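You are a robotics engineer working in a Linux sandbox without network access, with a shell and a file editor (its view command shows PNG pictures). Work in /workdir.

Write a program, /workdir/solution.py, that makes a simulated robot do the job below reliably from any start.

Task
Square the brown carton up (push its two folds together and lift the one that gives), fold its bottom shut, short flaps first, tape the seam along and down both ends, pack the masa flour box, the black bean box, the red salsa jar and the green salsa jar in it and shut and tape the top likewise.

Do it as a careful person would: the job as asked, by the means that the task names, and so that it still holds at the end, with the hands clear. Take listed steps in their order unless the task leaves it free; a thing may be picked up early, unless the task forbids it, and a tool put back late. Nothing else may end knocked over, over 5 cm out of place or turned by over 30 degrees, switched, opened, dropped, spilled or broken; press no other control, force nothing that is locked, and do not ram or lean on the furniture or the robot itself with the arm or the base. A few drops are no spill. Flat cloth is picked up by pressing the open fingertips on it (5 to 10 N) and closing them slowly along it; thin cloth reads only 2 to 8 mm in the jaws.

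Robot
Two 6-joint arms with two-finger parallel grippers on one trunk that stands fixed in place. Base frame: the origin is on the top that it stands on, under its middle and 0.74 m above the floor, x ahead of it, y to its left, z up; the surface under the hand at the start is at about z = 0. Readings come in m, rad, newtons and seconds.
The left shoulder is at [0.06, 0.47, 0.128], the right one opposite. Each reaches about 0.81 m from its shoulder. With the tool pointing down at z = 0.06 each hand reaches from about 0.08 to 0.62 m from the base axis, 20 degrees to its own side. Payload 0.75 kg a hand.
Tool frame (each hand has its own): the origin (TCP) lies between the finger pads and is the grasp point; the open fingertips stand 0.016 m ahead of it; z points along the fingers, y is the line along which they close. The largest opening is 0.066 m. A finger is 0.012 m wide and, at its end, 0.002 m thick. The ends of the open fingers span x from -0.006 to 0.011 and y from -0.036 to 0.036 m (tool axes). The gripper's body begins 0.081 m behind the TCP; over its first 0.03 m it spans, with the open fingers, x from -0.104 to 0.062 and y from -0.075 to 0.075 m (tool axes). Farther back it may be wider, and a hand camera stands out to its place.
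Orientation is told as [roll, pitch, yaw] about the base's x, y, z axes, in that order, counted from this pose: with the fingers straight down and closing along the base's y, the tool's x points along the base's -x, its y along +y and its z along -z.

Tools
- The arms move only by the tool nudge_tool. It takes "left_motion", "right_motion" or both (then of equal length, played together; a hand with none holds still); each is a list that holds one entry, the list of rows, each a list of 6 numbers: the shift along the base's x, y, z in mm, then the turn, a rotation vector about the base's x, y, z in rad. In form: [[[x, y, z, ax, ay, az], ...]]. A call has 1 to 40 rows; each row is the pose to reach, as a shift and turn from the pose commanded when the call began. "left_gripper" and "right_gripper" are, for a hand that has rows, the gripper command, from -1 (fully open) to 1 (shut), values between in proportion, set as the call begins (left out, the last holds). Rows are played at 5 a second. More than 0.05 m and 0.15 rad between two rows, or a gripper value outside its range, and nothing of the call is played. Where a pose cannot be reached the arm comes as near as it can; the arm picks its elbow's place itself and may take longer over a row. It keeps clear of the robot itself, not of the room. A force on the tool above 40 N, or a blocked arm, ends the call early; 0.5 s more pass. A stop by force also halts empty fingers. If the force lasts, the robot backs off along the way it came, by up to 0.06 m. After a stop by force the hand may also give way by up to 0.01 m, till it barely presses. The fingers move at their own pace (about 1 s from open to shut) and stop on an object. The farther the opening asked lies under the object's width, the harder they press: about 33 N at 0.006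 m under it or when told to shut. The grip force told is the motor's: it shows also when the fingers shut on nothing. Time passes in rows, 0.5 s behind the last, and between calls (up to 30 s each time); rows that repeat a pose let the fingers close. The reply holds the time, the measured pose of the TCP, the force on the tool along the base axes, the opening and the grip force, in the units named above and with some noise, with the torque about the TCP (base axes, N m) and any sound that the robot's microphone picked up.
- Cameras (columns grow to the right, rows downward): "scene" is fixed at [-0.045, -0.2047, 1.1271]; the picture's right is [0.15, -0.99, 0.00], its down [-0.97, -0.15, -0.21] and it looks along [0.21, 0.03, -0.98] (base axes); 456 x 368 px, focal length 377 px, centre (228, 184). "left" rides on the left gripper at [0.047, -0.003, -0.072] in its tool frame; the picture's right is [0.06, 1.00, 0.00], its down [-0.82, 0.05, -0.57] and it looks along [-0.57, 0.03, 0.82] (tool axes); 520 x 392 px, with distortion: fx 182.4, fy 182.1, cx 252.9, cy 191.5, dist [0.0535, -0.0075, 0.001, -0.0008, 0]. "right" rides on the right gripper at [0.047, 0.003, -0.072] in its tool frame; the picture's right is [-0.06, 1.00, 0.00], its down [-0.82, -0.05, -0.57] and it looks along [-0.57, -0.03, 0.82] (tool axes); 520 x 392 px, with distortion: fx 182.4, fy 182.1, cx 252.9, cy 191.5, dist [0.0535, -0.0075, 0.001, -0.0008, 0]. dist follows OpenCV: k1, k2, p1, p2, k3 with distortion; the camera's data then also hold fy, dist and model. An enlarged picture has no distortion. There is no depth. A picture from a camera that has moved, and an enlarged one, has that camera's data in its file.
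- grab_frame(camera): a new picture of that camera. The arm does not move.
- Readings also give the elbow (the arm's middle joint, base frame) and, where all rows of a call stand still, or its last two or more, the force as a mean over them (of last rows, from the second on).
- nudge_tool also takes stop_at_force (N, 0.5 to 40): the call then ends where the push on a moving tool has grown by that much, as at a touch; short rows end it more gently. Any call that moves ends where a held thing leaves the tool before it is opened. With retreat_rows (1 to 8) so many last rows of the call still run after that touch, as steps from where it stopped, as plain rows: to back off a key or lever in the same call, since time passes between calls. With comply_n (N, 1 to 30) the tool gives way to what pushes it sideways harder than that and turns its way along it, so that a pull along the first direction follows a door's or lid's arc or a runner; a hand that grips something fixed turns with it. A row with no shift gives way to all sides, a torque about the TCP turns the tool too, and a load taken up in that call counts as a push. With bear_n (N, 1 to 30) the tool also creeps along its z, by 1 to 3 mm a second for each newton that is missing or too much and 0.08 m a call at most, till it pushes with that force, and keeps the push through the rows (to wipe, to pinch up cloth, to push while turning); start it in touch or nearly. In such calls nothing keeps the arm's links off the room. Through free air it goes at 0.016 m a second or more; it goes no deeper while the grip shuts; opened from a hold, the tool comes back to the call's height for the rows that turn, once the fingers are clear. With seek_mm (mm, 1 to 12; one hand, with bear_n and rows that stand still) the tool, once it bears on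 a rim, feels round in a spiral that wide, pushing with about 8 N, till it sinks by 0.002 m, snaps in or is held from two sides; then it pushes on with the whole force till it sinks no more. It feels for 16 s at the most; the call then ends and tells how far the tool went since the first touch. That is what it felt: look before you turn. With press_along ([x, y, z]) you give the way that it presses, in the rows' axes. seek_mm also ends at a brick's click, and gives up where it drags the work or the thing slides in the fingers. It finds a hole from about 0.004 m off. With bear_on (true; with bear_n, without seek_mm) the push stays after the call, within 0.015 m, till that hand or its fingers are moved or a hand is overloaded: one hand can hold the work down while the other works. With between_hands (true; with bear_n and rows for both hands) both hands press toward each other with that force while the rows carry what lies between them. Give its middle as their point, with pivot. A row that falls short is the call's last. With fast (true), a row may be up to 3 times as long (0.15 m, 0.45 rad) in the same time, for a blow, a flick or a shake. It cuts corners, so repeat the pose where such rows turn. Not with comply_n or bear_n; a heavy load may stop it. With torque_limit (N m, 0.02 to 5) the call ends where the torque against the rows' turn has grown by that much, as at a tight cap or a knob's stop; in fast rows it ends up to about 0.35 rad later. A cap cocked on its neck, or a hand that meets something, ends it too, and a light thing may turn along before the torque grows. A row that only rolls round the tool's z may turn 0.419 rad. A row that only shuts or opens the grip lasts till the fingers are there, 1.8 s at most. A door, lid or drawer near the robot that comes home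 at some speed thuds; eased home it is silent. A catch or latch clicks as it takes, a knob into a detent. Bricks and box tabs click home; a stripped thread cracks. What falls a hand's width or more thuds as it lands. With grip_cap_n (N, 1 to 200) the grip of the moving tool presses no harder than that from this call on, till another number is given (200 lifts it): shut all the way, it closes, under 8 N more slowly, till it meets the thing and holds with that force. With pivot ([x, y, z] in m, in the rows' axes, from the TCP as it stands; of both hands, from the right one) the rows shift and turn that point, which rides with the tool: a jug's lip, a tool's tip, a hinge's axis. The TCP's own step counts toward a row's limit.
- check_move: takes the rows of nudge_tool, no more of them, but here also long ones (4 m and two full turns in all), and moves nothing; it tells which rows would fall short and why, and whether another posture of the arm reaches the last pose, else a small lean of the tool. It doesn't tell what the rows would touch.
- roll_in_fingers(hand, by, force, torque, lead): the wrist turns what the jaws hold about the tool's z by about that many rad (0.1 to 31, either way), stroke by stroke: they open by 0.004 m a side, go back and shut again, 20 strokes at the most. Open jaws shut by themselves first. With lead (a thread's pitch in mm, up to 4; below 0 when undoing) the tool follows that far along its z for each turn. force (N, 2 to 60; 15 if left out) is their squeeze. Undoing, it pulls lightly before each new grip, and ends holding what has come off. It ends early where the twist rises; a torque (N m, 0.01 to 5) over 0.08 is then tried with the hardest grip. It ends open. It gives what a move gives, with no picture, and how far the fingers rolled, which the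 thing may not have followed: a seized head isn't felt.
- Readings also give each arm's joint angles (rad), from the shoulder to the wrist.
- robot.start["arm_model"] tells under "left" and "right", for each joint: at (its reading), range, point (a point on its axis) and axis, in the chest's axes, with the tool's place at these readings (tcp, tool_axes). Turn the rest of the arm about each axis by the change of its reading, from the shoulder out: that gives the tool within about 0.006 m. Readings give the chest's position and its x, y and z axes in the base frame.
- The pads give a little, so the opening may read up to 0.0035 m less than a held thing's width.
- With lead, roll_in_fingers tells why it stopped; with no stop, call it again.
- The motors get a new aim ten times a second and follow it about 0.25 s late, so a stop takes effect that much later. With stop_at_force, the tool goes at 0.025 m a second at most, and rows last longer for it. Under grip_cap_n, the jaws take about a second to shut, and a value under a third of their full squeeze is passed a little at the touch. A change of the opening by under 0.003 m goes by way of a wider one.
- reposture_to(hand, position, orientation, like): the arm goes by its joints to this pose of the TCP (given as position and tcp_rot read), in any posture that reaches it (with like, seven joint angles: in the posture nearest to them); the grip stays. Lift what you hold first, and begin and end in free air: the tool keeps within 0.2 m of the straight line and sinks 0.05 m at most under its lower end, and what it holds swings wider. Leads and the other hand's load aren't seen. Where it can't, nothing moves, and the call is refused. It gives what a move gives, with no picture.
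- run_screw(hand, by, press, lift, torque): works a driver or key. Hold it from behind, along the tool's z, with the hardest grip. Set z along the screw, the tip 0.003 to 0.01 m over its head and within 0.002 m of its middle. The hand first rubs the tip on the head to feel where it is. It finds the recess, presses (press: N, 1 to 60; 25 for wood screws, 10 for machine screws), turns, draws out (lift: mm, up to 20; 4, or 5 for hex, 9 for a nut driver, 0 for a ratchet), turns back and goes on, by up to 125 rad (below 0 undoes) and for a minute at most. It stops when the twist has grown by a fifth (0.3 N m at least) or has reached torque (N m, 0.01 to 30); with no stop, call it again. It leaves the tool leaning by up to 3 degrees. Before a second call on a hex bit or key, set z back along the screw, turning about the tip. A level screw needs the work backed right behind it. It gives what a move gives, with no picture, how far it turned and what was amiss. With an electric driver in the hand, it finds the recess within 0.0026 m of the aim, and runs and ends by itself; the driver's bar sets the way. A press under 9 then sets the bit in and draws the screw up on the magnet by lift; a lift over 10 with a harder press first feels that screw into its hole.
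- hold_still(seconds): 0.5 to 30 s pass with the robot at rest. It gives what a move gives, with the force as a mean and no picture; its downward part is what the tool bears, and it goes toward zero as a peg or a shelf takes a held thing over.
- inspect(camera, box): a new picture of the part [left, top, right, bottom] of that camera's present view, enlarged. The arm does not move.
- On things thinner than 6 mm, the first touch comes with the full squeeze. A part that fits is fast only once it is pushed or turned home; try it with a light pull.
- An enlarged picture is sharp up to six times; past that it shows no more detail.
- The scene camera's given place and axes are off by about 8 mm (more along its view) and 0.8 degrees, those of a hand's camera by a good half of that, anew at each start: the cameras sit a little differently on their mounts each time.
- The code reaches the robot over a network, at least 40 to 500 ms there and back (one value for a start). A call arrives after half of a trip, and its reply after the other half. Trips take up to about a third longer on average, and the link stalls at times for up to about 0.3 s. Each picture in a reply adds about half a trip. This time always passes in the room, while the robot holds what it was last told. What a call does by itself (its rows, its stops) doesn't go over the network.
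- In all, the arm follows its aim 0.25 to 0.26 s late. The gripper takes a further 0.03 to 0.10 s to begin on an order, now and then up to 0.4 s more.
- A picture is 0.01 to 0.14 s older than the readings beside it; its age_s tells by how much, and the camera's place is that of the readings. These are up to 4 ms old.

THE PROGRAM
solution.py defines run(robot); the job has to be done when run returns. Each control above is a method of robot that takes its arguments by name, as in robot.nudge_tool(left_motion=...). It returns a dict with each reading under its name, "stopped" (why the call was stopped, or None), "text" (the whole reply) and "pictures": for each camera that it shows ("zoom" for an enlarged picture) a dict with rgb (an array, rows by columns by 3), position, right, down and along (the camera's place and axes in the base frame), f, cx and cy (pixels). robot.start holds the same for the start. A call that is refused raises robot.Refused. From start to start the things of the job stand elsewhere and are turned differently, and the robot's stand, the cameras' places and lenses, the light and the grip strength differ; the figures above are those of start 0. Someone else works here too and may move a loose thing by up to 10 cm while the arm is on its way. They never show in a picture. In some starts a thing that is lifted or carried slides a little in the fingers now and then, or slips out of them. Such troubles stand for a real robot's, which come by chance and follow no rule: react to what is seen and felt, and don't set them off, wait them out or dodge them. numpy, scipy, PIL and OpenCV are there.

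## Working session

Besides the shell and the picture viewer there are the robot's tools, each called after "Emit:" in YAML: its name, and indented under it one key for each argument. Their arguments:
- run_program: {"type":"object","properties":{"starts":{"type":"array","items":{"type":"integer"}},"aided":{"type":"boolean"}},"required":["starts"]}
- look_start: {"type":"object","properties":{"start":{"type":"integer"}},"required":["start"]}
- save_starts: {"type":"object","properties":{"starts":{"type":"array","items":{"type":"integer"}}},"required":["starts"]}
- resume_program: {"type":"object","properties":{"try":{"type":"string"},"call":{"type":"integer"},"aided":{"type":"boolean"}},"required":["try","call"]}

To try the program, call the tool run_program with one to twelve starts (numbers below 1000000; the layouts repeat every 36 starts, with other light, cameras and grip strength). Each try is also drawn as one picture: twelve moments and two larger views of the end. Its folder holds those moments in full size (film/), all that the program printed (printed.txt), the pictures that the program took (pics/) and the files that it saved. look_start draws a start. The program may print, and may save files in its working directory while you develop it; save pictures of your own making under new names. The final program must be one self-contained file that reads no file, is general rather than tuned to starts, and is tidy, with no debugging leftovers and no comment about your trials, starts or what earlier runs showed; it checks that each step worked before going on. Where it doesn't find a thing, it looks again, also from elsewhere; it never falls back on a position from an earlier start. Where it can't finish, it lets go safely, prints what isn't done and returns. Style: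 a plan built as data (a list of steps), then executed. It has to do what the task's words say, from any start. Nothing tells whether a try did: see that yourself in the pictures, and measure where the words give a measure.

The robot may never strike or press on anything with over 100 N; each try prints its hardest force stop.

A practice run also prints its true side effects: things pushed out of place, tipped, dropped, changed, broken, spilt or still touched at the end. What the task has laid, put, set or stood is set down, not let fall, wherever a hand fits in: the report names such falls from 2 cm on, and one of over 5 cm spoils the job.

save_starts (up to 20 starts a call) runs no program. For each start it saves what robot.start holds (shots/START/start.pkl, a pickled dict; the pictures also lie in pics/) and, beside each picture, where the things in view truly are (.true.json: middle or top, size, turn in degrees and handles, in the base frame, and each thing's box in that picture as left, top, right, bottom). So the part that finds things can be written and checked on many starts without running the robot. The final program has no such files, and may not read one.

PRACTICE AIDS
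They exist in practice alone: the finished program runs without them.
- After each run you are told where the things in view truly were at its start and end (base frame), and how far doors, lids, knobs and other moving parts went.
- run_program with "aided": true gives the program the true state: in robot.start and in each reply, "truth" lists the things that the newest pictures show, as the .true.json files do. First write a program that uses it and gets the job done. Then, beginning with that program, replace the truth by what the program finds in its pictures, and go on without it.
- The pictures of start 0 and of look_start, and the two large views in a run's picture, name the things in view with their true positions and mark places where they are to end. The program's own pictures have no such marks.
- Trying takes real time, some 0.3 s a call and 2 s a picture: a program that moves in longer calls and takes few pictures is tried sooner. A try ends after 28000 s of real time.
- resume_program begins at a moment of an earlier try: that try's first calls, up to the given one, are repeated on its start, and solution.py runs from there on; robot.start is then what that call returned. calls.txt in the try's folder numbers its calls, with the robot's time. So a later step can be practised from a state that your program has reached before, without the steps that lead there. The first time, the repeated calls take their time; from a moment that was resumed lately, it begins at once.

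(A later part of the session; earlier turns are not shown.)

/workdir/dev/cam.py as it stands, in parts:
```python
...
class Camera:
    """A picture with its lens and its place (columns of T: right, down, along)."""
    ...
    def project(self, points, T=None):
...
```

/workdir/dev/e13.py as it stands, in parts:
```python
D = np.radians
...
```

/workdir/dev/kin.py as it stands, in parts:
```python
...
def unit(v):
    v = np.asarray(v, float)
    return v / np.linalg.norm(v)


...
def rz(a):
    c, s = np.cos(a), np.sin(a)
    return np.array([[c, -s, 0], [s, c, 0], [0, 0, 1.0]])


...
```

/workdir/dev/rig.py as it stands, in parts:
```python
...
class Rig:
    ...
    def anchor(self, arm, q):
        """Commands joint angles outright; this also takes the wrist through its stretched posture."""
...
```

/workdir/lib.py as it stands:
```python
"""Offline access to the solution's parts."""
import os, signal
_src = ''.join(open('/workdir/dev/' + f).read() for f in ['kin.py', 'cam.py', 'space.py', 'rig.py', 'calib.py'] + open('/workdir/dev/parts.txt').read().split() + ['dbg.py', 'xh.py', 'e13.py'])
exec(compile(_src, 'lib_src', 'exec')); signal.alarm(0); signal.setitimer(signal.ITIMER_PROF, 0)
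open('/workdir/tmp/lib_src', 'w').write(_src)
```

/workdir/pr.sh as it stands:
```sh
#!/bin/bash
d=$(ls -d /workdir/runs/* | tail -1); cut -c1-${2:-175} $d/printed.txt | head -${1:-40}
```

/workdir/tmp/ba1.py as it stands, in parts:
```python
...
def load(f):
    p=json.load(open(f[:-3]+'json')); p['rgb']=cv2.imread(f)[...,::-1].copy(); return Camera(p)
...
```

```bash
cd /workdir; ./pr.sh 62 | cut -c1-130 | tail -55; ./mont.py last '*zoom*' 3 520 -6:
```

```text
[265]  right p [ 0.2739 -0.0891  0.1226] err [ 3.  -1.8  0.1] [ 0.1 -0.4 -0.6] F [ -5.  -11.    3.3] gap 0.066 1.1
[266]  left p [0.2196 0.0905 0.1934] err [ 1.1  1.8 -0.1] [0.2 0.2 0.3] F [-1.9  2.9 -8.1] gap 0.0655 0.2
[266]  right p [ 0.2747 -0.0878  0.1922] err [ 4.2 -2.1 -1.3] [-0.  -0.4 -0.6] F [-4.8 -7.1  0.4] gap 0.0659 0.4
[267]  backB=90 backW=90 frontB=90 leftB=90 leftW=90 rightB=90 rightW=90 [('brown carton', [0.225, 0.075, 0.209], 17.0, 90)]
[268]  left p [0.2192 0.0899 0.1165] err [0.6 1.4 3.8] [-0.5 -0.4  0.1] F [-5.8 13.5  7.3] gap 0.0656 0.3
[268]  right p [ 0.2758 -0.0889  0.1152] err [ 5.4 -3.4  2.4] [ 0.6 -0.2 -0.9] F [ 0.4 -6.3  5.5] gap 0.066 0.9
[0.226, 0.075, 0.111]
[269]  left p [0.2163 0.0896 0.0937] err [-2.3  1.   0.9] [-0.1 -0.3 -0.2] F [-1.9  2.3  6.5] gap 0.0656 0.5
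[269]  right p [ 0.2748 -0.0887  0.0931] err [ 4.4 -3.2  0.3] [ 0.1 -0.1 -0.7] F [ 1.6 -5.3  3.7] gap 0.066 0.9
[0.221, 0.073, 0.1]
[270]  left p [0.2152 0.0899 0.082 ] err [-3.4  1.3 -0.8] [ 0.1 -0.2 -0.3] F [-2.2  3.8  4. ] gap 0.0656 0.1
[270]  right p [ 0.2739 -0.0884  0.083 ] err [ 3.5 -2.8  0.2] [ 0.3  0.1 -0.6] F [ 2.  -3.8  3.9] gap 0.0658 0.0
[0.217, 0.073, 0.093]
[271]  left p [0.2154 0.0902 0.0729] err [-3.2  1.6 -1.9] [ 0.3 -0.  -0.3] F [-0.7  1.6  3.3] gap 0.0657 0.0
[271]  right p [ 0.2736 -0.0883  0.0745] err [ 3.2 -2.7 -0.3] [ 0.1  0.2 -0.7] F [ 0.2 -2.7  4.2] gap 0.0658 0.1
[0.216, 0.073, 0.087]
[272]  left p [0.2153 0.0906 0.0667] err [-3.3  2.  -2.1] [ 0.5  0.1 -0.2] F [-0.2  2.7  4.2] gap 0.0657 0.1
[272]  right p [ 0.2734 -0.088   0.0687] err [ 3.  -2.4 -0.1] [ 0.   0.1 -0.8] F [-0.5 -4.2  2.6] gap 0.0658 0.1
[0.215, 0.073, 0.082]
[273]  left p [0.2156 0.0906 0.0632] err [-3.   2.  -2.6] [ 0.6  0.2 -0.2] F [-0.9  2.6  4.1] gap 0.0657 0.0
[273]  right p [ 0.2733 -0.0879  0.0653] err [ 2.9 -2.3 -0.5] [-0.1  0.2 -0.6] F [-0.6 -3.3  3.4] gap 0.0658 0.1
[0.215, 0.073, 0.08]
[274]  left p [0.2114 0.1134 0.0672] err [ 0.2 -0.   1.5] [0.1 0.2 0.2] F [ 0.3 -4.5 -7.2] gap 0.0657 0.1
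[274]  right p [ 0.2785 -0.1092  0.0662] err [0.7 1.2 0.4] [-0.1  0.  -0.2] F [ 4.7  5.2 -4.8] gap 0.0658 0.2
[0.204, 0.071, 0.052]
[275]  backB=90 backW=90 frontB=90 leftB=90 leftW=90 rightB=90 rightW=90 [('brown carton', [0.204, 0.071, 0.052], 16.0, 90)]
[[ 0.9622 -0.2722  0.      0.2255]
 [ 0.2722  0.9622  0.     -0.003 ]
 [ 0.      0.      1.      0.052 ]
 [ 0.      0.      0.      1.    ]]
## saved  call 275
[-1.2163  0.1159  1.5066 -0.0234  1.2561  0.0813] [ 1.024   0.1122  1.5523 -2.8483 -1.2289 -0.8878]
[281]  left p [0.1891 0.1258 0.1292] err [ 0.1 -0.2  2.8] [-0.8 -0.2 -0.1] F [-1.8  1.1  6.2] gap 0.0654 0.1
[281]  right p [ 0.2623 -0.1373  0.1269] err [-2.   2.9  3.5] [ 0.8 -0.  -0.1] F [-1.7  2.3  5.2] gap 0.0657 0.0
[-1.1953 -0.0831  2.0306 -0.0354  0.9191  0.1193] [ 0.86    0.0142  1.9533 -2.7453 -0.9789 -1.1778]
[282]  left p [0.2105 0.0524 0.2093] err [ 0.   2.3 -0.5] [-0.1  0.1  0. ] F [-2.3  8.  -3. ] gap 0.0656 0.1
[282]  right p [ 0.2426 -0.0652  0.2065] err [-0.3 -0.8 -0.4] [-0.   0.   0.1] F [-3.  -7.7 -3.3] gap 0.0658 0.0
[283]  backB=90 backT=-43 backW=90 frontB=90 frontT=-41 leftB=90 leftW=90 rightB=90 rightW=90 [('brown carton', [0.198, 0.078, 0.0
[-1.0613  0.6169  0.7336 -0.0054  1.7941 -1.3417] [ 1.492   0.2502  1.3353 -0.2423  1.4661  1.2242]
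   ~~ 291 right {'pole': -2}
[291]  left p [0.3551 0.0275 0.1577] err [-15.2 -10.4   1.2] [-0.5  0.7 -1.4] F [-5.1  0.2  3.2] gap 0.0656 0.0
[291]  right p [ 0.0954 -0.0421  0.1623] err [12.3  1.2  5.5] [ 0.5 -0.8 -0.9] F [ 3.1 10.1  3.9] gap 0.0658 0.0
[-0.9753  0.6739  0.7896 -0.0164  1.6781 -1.2297] [ 1.612   0.2012  1.5573 -0.2773  1.3261  1.4122]
   ~~ 292 right {'pole': -1}
[292]  left p [0.3074 0.0192 0.2012] err [-2.5 -1.7 -4.3] [ 0.3  0.1 -0. ] F [-3.7  7.9 -5.3] gap 0.0656 0.0
[292]  right p [ 0.1431 -0.0264  0.2058] err [-0.4 -0.2  0. ] [ 0.2 -0.1  0.1] F [-1.2 -9.8 -3.5] gap 0.0658 0.0
[293]  backB=90 backT=-42 backW=90 frontB=90 frontT=-41 leftB=90 leftT=-16 leftW=90 rightB=90 rightT=-17 rightW=90 [('brown carton
[[ 0.9662 -0.258   0.      0.22  ]
 [ 0.258   0.9662  0.      0.0015]
 [ 0.      0.      1.      0.052 ]
 [ 0.      0.      0.      1.    ]]
## saved  call 294
[297] masa flour box left p [0.3868 0.6688 0.0736] err [-0.2 -0.2 -0.4] [-0.2 -0.1 -0.3] F [3.  0.1 3. ] gap 0.0446 32.7
[301]  left p [ 0.1779 -0.0326  0.1621] err [ 0.7 -0.9  0.1] [-0.1 -0.1 -0.1] F [-3.3 13.1 -5.7] gap 0.0446 32.7
[302]  left p [ 0.1777 -0.0316  0.0824] err [0.6 0.1 0.4] [ 0.  -0.1 -0.2] F [ 1.3 -0.4  1.6] gap 0.0446 33.2
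/workdir/runs/057_start0 6
```

View /workdir/tmp/m.png

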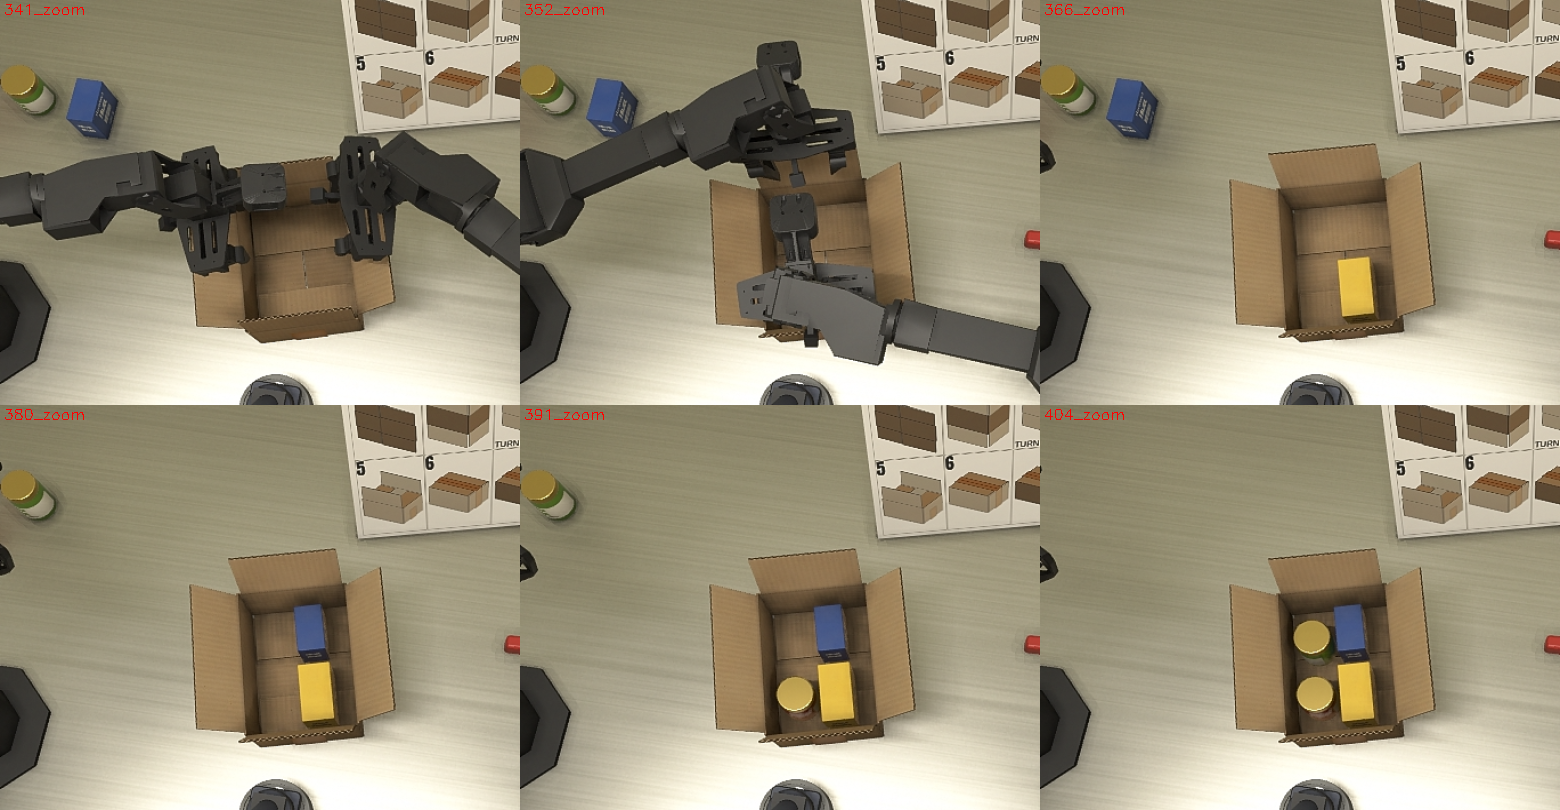

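```bash
cd /workdir
python3 - <<'EOF'
import cv2,numpy as np,glob
ims=[cv2.imread(glob.glob(f'shots/{i}/pics/*scene.png')[0]) for i in range(18)]
rows=[np.hstack(ims[r*6:r*6+6]) for r in range(3)]
cv2.imwrite('tmp/m.png',cv2.resize(np.vstack(rows),None,fx=0.72,fy=0.72,interpolation=cv2.INTER_AREA))
EOF
cat dev/e3.py | cut -c1-200
```

```text
def run(robot):
    watchdog(600)
    rig, _ = begin(robot, 8, 99)
    L, R = rig.left, rig.right
    carry(rig, L, (0.267, 0.111), np.radians(159), SHOULDER['left'] + 0.38 * vec(np.cos(.55), np.sin(.55), 0), 0, False)
    rig.swing({L: REST['left']})
    A = down(vec(0.17, -0.2, 0.06), 1.3)
    rig.swing({R: A}); rig.settle(R)
    rig.move(R, shift(A, 0, 0, -0.037), speed=0.04); show(R)
    rig.move(R, shift(A, 0.02, 0.0, -0.037), shift(A, 0.02, 0.04, -0.037), shift(A, 0.07, 0.197, -0.039), speed=0.08); show(R)
    rig.move(R, shift(A, 0.07, 0.197, 0.02))
    rig.swing({R: REST['right']})
    peek(rig, (0.25, 0, 0), 0.2)
    print([(k, t['pivot'], t['axis']) for k, t in TRUTH.items() if 'wall' in k])
    save(rig)
    w = TRUTH['back wall']; u = np.cross(w['axis'], Z); u = unit(u * np.sign(u[1])); rf = np.array(w['pivot']) * vec(1, 1, 0); lf = rf + 0.36 * u
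    print(u, rf, lf)
    RL, RR = aim(-u * 0.5 - Z, u), aim(u * 0.5 - Z, -u)
    tip = lambda p, R: pose(p - R[:, 2] * 0.016, R)
    rig.swing({L: tip(lf + 0.025 * u + 0.05 * Z, RL), R: tip(rf - 0.025 * u + 0.05 * Z, RR)})
    rig.move_both([tip(lf + 0.025 * u + 0.007 * Z, RL)], [tip(rf - 0.025 * u + 0.007 * Z, RR)]); rig.settle(L, R); show(L); show(R)
    rig.look('left'); rig.look('right')
    for d in (0.012, 0.006, 0.002, -0.002):
        rig.move_both([tip(lf + d * u + 0.007 * Z, RL)], [tip(rf - d * u + 0.007 * Z, RR)]); show(L); show(R)
    peek(rig, (0.25, 0, 0), 0.2)
    save(rig)
    hinge = rf + 0.15 * u
    for a in (8, 20, 35, 50, 70, 90):
        a = np.radians(a)
        rig.move(R, tip(hinge + 0.146 * (-u * np.cos(a) + Z * np.sin(a)) + 0.005 * Z, RR), speed=0.05); show(R); show(L)
        peek(rig, (0.25, 0, 0.05), 0.2)
    rig.move(R, shift(R.aimed, 0, -0.1, 0.0), speed=0.05)
    peek(rig, (0.25, 0, 0.05), 0.2)
```

View /workdir/tmp/m.png

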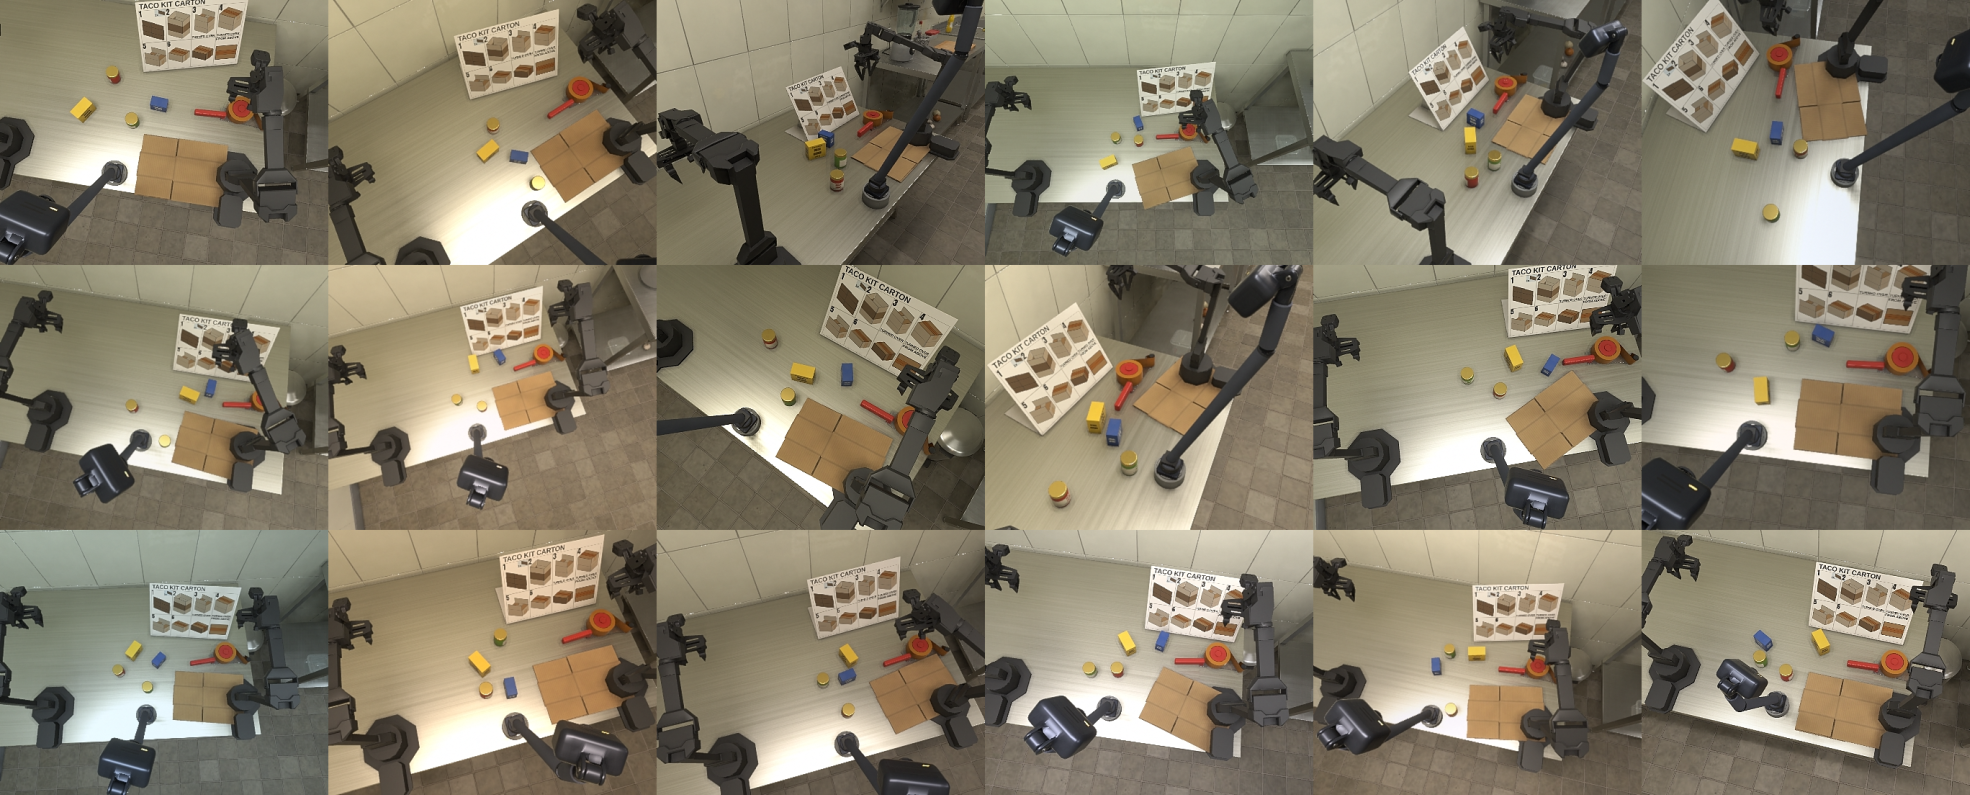

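```bash
cd /workdir; cat > truthlib.py <<'EOF'
from lib import *
import json, glob, pickle
def start_truth(i):
    out = {}
    for f in glob.glob(f'/workdir/shots/{i}/pics/*.true.json'):
        d = json.load(open(f))
        for t in (d if isinstance(d, list) else d.get('things') or list(d.values())[0]): out[t['name'].replace('brown carton ', '')] = t
    return out
EOF
cat > tmp/a.py <<'EOF'
from truthlib import *
T=start_truth(0)
for k in ('back wall','left wall','back top flap','red tape gun','carton leaflet','red salsa jar'): print(k,{a:b for a,b in T[k].items() if a not in('name','box')})
def rect(c,yaw,h):
    t=np.linspace(-1,1,15); P=np.vstack([np.c_[h[0]*t,0*t+h[1]*s] for s in(-1,1)]+[np.c_[0*t+h[0]*s,h[1]*t] for s in(-1,1)])
    return P@rz(D(yaw))[:2,:2].T+c[:2]
def outl(t):
    if 'jar' in t['name']: a=np.linspace(0,6.28,30); return np.c_[np.cos(a),np.sin(a)]*.027+t['centre'][:2]
    return rect(np.array(t['centre']),t['yaw'],np.array(t['size'])/2)
dist=lambda A,B:np.linalg.norm(A[:,None]-B,axis=2).min()
for i in range(18):
    T=start_truth(i); N=[n for n in('masa flour box','black bean box','red salsa jar','green salsa jar') if n in T]
    O={n:outl(T[n]) for n in N}
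    w=T.get('back wall'); g=T.get('red tape gun'); l=T['carton leaflet']
    s=''
    if w:
        u=np.cross(w['axis'],Z); u=unit(u*np.sign(u[1])); c=np.array(w['pivot'])+.18*u; s='flat %.2f %.2f %4.0f'%(c[0],c[1],np.degrees(np.arctan2(-u[0],u[1])))
    print(i,' '.join('%.2f,%5.2f'%tuple(T[n]['centre'][:2]) for n in N),'| ii %3.0f ig %3.0f il %3.0f ip %3.0f'%(min(dist(O[a],O[b]) for a in N for b in N if a<b)*1e3,min(dist(O[a],outl(g)) for a in N)*1e3 if g else -1,min(dist(O[a],outl(l)) for a in N)*1e3,min(np.linalg.norm(O[a],axis=1).min() for a in N)*1e3),s,'gun',g and g['centre'][:2],g and g['yaw'],'lf',l['centre'][:2],l['yaw'],{tuple(T[n]['size']) for n in N}=={(.085,.045,.075),(.07,.04,.065),(.054,.054,.072)})
EOF
python3 tmp/a.py
```

```text
back wall {'centre': [0.058, -0.34, 0.011], 'moves': 'turns', 'axis': [-1.0, -0.01, 0.0], 'pivot': [0.059, -0.445, 0.009], 'now': 178.0, 'shut_open': [90.0, 0.0]}
left wall {'centre': [0.056, -0.16, 0.008], 'moves': 'turns', 'axis': [-1.0, -0.01, 0.0], 'pivot': [0.057, -0.235, 0.009], 'now': 2.0, 'shut_open': [90.0, 0.0]}
back top flap {'centre': [0.147, -0.339, 0.011], 'handles': [[0.177, -0.339, 0.011]], 'moves': 'turns', 'axis': [-0.01, 1.0, 0.0], 'pivot': [0.109, -0.34, 0.011], 'now': 0.0, 'shut_open': [90.0, 0.0]}
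red tape gun {'centre': [0.328, -0.435, 0.029], 'size': [0.307, 0.125, 0.058], 'yaw': -87.0, 'tilt': 0, 'foot_top_z': [0.0, 0.058], 'handles': [[0.305, -0.343, 0.029]]}
carton leaflet {'centre': [0.603, -0.216, 0.133], 'size': [0.42, 0.193, 0.265], 'yaw': -76.0, 'tilt': 0, 'foot_top_z': [0.0, 0.265]}
red salsa jar {'centre': [0.41, 0.084, 0.036], 'size': [0.054, 0.054, 0.072], 'yaw': 130.0, 'tilt': 0, 'foot_top_z': [0.0, 0.072]}
0 0.23, 0.18 0.31,-0.13 0.41, 0.08 0.22,-0.03 | ii  68 ig 113 il 102 ip 198 flat 0.06 -0.27    1 gun [0.328, -0.435] -87.0 lf [0.603, -0.216] -76.0 True
1 0.30, 0.03 0.22,-0.07 0.39,-0.05 0.09,-0.07 | ii  40 ig 174 il 134 ip  89 flat 0.09 -0.31    1 gun [0.324, -0.428] -88.0 lf [0.599, -0.258] -105.0 True
2 0.36,-0.05 0.38,-0.15 0.15, 0.05 0.23,-0.07 | ii  37 ig 113 il  18 ip 129 flat 0.10 -0.32   -0 gun [0.315, -0.444] -86.0 lf [0.531, -0.3] -90.0 True
3 0.14, 0.04 0.38,-0.12 0.27,-0.12 0.28, 0.01 | ii  42 ig  68 il  20 ip 126 flat 0.07 -0.29   17 gun [0.316, -0.372] -87.0 lf [0.553, -0.331] -83.0 True
4 0.29,-0.07 0.34,-0.20 0.18, 0.09 0.15,-0.03 | ii  63 ig  60 il  62 ip 124 flat 0.10 -0.32   -0 gun [0.315, -0.444] -86.0 lf [0.531, -0.3] -90.0 True
5 0.37,-0.03 0.27,-0.11 0.17,-0.06 0.23, 0.18 | ii  47 ig 122 il 142 ip 154 flat 0.09 -0.31   14 gun [0.312, -0.425] -90.0 lf [0.574, -0.317] -108.0 True
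6 0.25,-0.18 0.30,-0.28 0.15, 0.07 0.01,-0.11 | ii  29 ig  35 il  41 ip  83 flat 0.04 -0.34   -5 gun [0.278, -0.497] -81.0 lf [0.479, -0.291] -89.0 True
7 0.38,-0.08 0.38,-0.23 0.13,-0.06 0.20, 0.06 | ii  87 ig  23 il  17 ip 116 flat 0.10 -0.32   -0 gun [0.315, -0.443] -86.0 lf [0.531, -0.3] -90.0 True
8 0.27,-0.06 0.37,-0.19 0.31, 0.14 0.17,-0.07 | ii  52 ig  65 il  68 ip 152 flat 0.12 -0.32    9 gun [0.341, -0.451] -85.0 lf [0.572, -0.201] -85.0 True
9 0.31,-0.09 0.23,-0.06 0.27, 0.20 0.13, 0.03 | ii  32 ig  23 il  91 ip 104 flat 0.06 -0.36  -14 gun [0.293, -0.318] -87.0 lf [0.525, -0.193] -99.0 True
10 0.36,-0.15 0.30,-0.30 0.23,-0.07 0.32, 0.05 | ii  80 ig  20 il  66 ip 213 flat 0.08 -0.29   26 gun [0.325, -0.51] -91.0 lf [0.56, -0.367] -92.0 True
11 0.15,-0.01 0.38,-0.20 0.24, 0.13 0.35,-0.09 | ii  43 ig  51 il  26 ip 108 flat 0.10 -0.32   -0 gun [0.315, -0.443] -86.0 lf [0.531, -0.3] -90.0 True
12 0.33, 0.06 0.27,-0.07 0.23, 0.14 0.13,-0.01 | ii  61 ig 119 il  89 ip 107 flat 0.08 -0.32   -6 gun [0.286, -0.384] -83.0 lf [0.502, -0.249] -96.0 True
13 0.27, 0.07 0.15,-0.02 0.16, 0.07 0.37,-0.04 | ii  36 ig 218 il  57 ip 112 flat 0.10 -0.32   -0 gun [0.315, -0.443] -86.0 lf [0.531, -0.3] -90.0 True
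14 0.37,-0.12 0.28,-0.08 0.13,-0.04 0.29, 0.02 | ii  22 ig 109 il  93 ip 108 flat 0.14 -0.37    8 gun [0.319, -0.416] -86.0 lf [0.609, -0.216] -88.0 True
15 0.29,-0.03 0.33,-0.18 0.17,-0.01 0.15, 0.11 | ii  56 ig  34 il  24 ip 140 flat 0.05 -0.33  -18 gun [0.284, -0.395] -82.0 lf [0.485, -0.303] -91.0 True
16 0.35,-0.14 0.24, 0.04 0.04,-0.09 0.33,-0.00 | ii  37 ig  69 il  63 ip  69 flat 0.09 -0.33    9 gun [0.325, -0.411] -84.0 lf [0.571, -0.289] -76.0 True
17 0.30,-0.11 0.26, 0.13 0.14,-0.01 0.17, 0.12 | ii  25 ig  81 il  35 ip 109  gun [0.265, -0.393] -86.0 lf [0.481, -0.25] -90.0 True
```

```bash
cd /workdir; cat > tmp/a.py <<'EOF'
from truthlib import *
import matplotlib; matplotlib.use('Agg'); import matplotlib.pyplot as plt
data={}
rng=np.random.default_rng(0)
for i in range(18):
    T=start_truth(i); st=pickle.load(open(f'shots/{i}/start.pkl','rb')); cam=Camera(st['pictures']['scene'])
    im=cam.rgb.astype(float)
    def get(P):
        px=cam.project(P).round().astype(int); ok=(px>=0).all(1)&(px<im.shape[1::-1]).all(1); return im[px[ok,1],px[ok,0]]
    tab=get(np.c_[rng.uniform(.1,.45,2000),rng.uniform(-.1,.35,2000),np.zeros(2000)]); ref=np.median(tab[tab.max(1)<250],0)
    def add(k,v): data.setdefault(k,[]).append(np.log((v+2)/(ref+2)))
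    add('table',tab[:300])
    from scipy.ndimage import gaussian_filter
    def blob(c,test,r=7):
        u,v=cam.project(np.array(c)).round().astype(int); p=im[max(v-r,0):v+r+1,max(u-r,0):u+r+1].reshape(-1,3); return p
    for k,n in (('masa','masa flour box'),('bean','black bean box'),('lid','red salsa jar'),('lid','green salsa jar')):
        t=T[n]; add(k,blob(np.array(t['centre'])+(t['size'][2]/2 if k=='lid' else 0.01)*Z,None,4 if k=='lid' else 6))
    if 'back wall' in T: add('card',blob(T['left wall']['centre'],None,10))
    if 'red tape gun' in T: add('gun',blob(np.array(T['red tape gun']['handles'][0])+(0,0,.01),None,2)); 
    print(i,ref,end='; ')
fig,ax=plt.subplots(1,2,figsize=(14,6))
for k,v in data.items():
    v=np.vstack(v); v=v[rng.permutation(len(v))[:1500]]
    ax[0].scatter(v[:,0]-v[:,1],v[:,1]-v[:,2],s=2,label=k); ax[1].scatter(v[:,0]-v[:,2],v.mean(1),s=2)
ax[0].legend(markerscale=6); ax[0].set_xlabel('r-g'); ax[0].set_ylabel('g-b'); ax[0].grid(); ax[1].grid(); ax[1].set_xlabel('r-b'); plt.tight_layout(); plt.savefig('tmp/m.png',dpi=85)
EOF
python3 tmp/a.py
```

```text
Traceback (most recent call last):
  File "/workdir/tmp/a.py", line 2, in <module>
    import matplotlib; matplotlib.use('Agg'); import matplotlib.pyplot as plt
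    ^^^^^^^^^^^^^^^^^
ModuleNotFoundError: No module named 'matplotlib'
```

View /workdir/tmp/m.png

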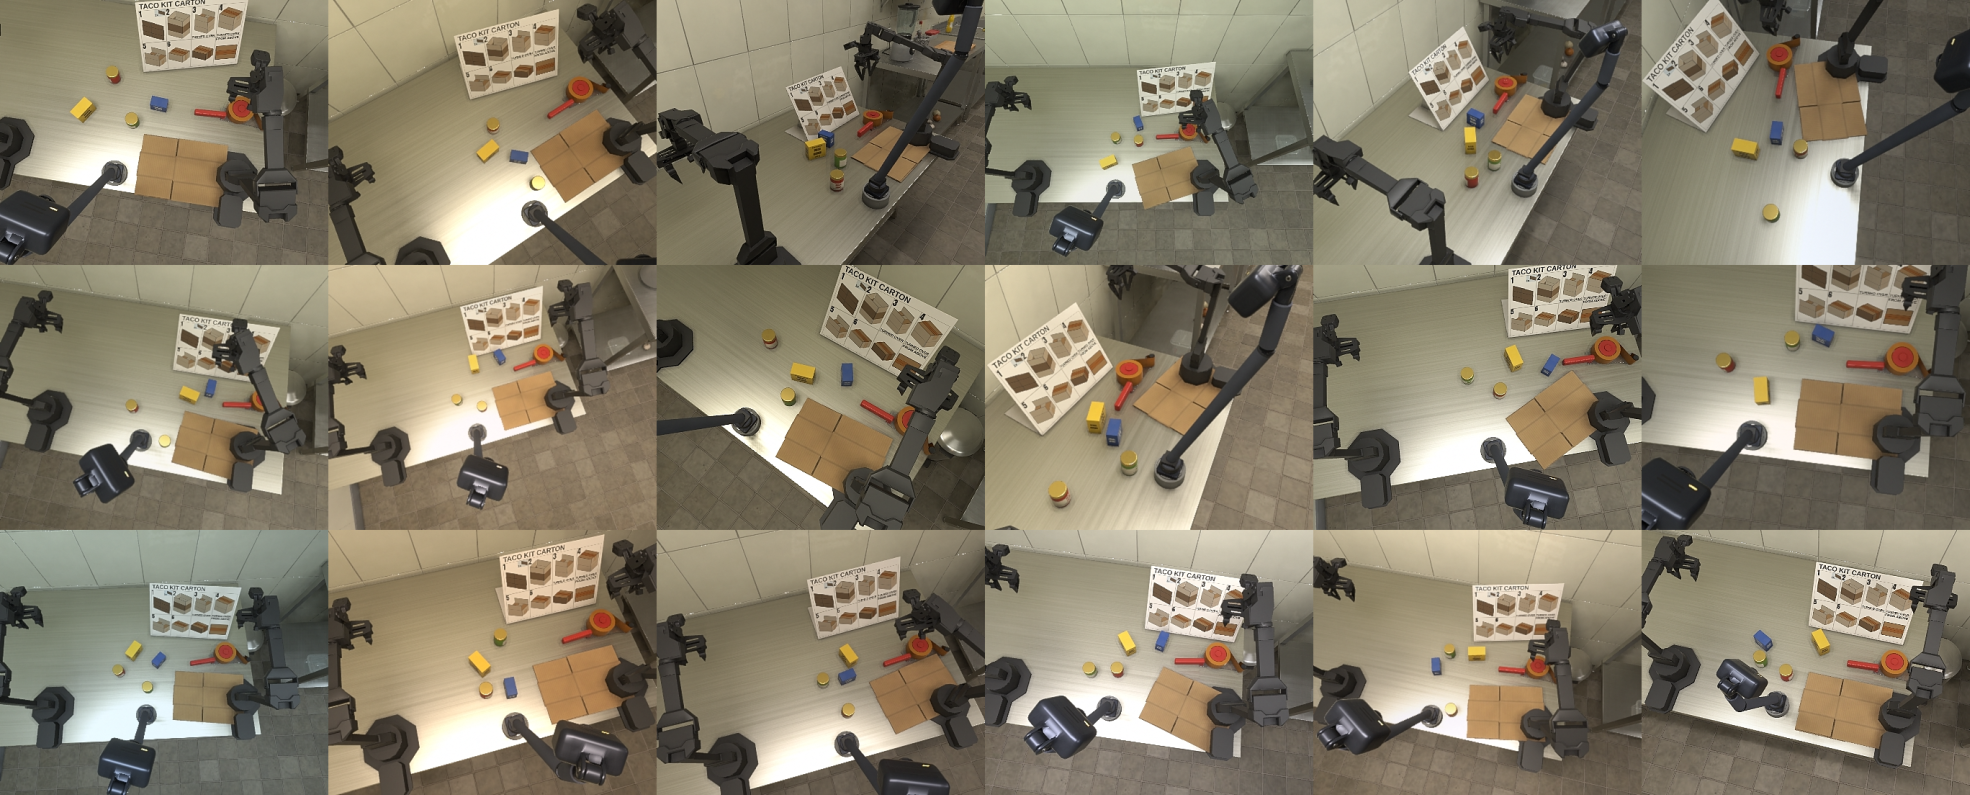

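```bash
cd /workdir; ls; ls dev
```

```text
__pycache__
dev
dry.py
f2.py
fitarm.py
lib.py
mk.sh
mont.py
pics
pr.sh
runs
shots
solution.py
start0
tmp
truthlib.py
base.py
calib.py
cam.py
dbg.py
e1.py
e10.py
e11.py
e12.py
e13.py
e14.py
e15.py
e16.py
e17.py
e18.py
e19.py
e2.py
e20.py
e21.py
e22.py
e23.py
e24.py
e25.py
e26.py
e27.py
e28.py
e29.py
e3.py
e30.py
e31.py
e32.py
e4.py
e5.py
e6.py
e7.py
e8.py
e9.py
e_cal.py
e_cal2.py
kin.py
parts.txt
pb.py
rig.py
space.py
tp.py
xh.py
```

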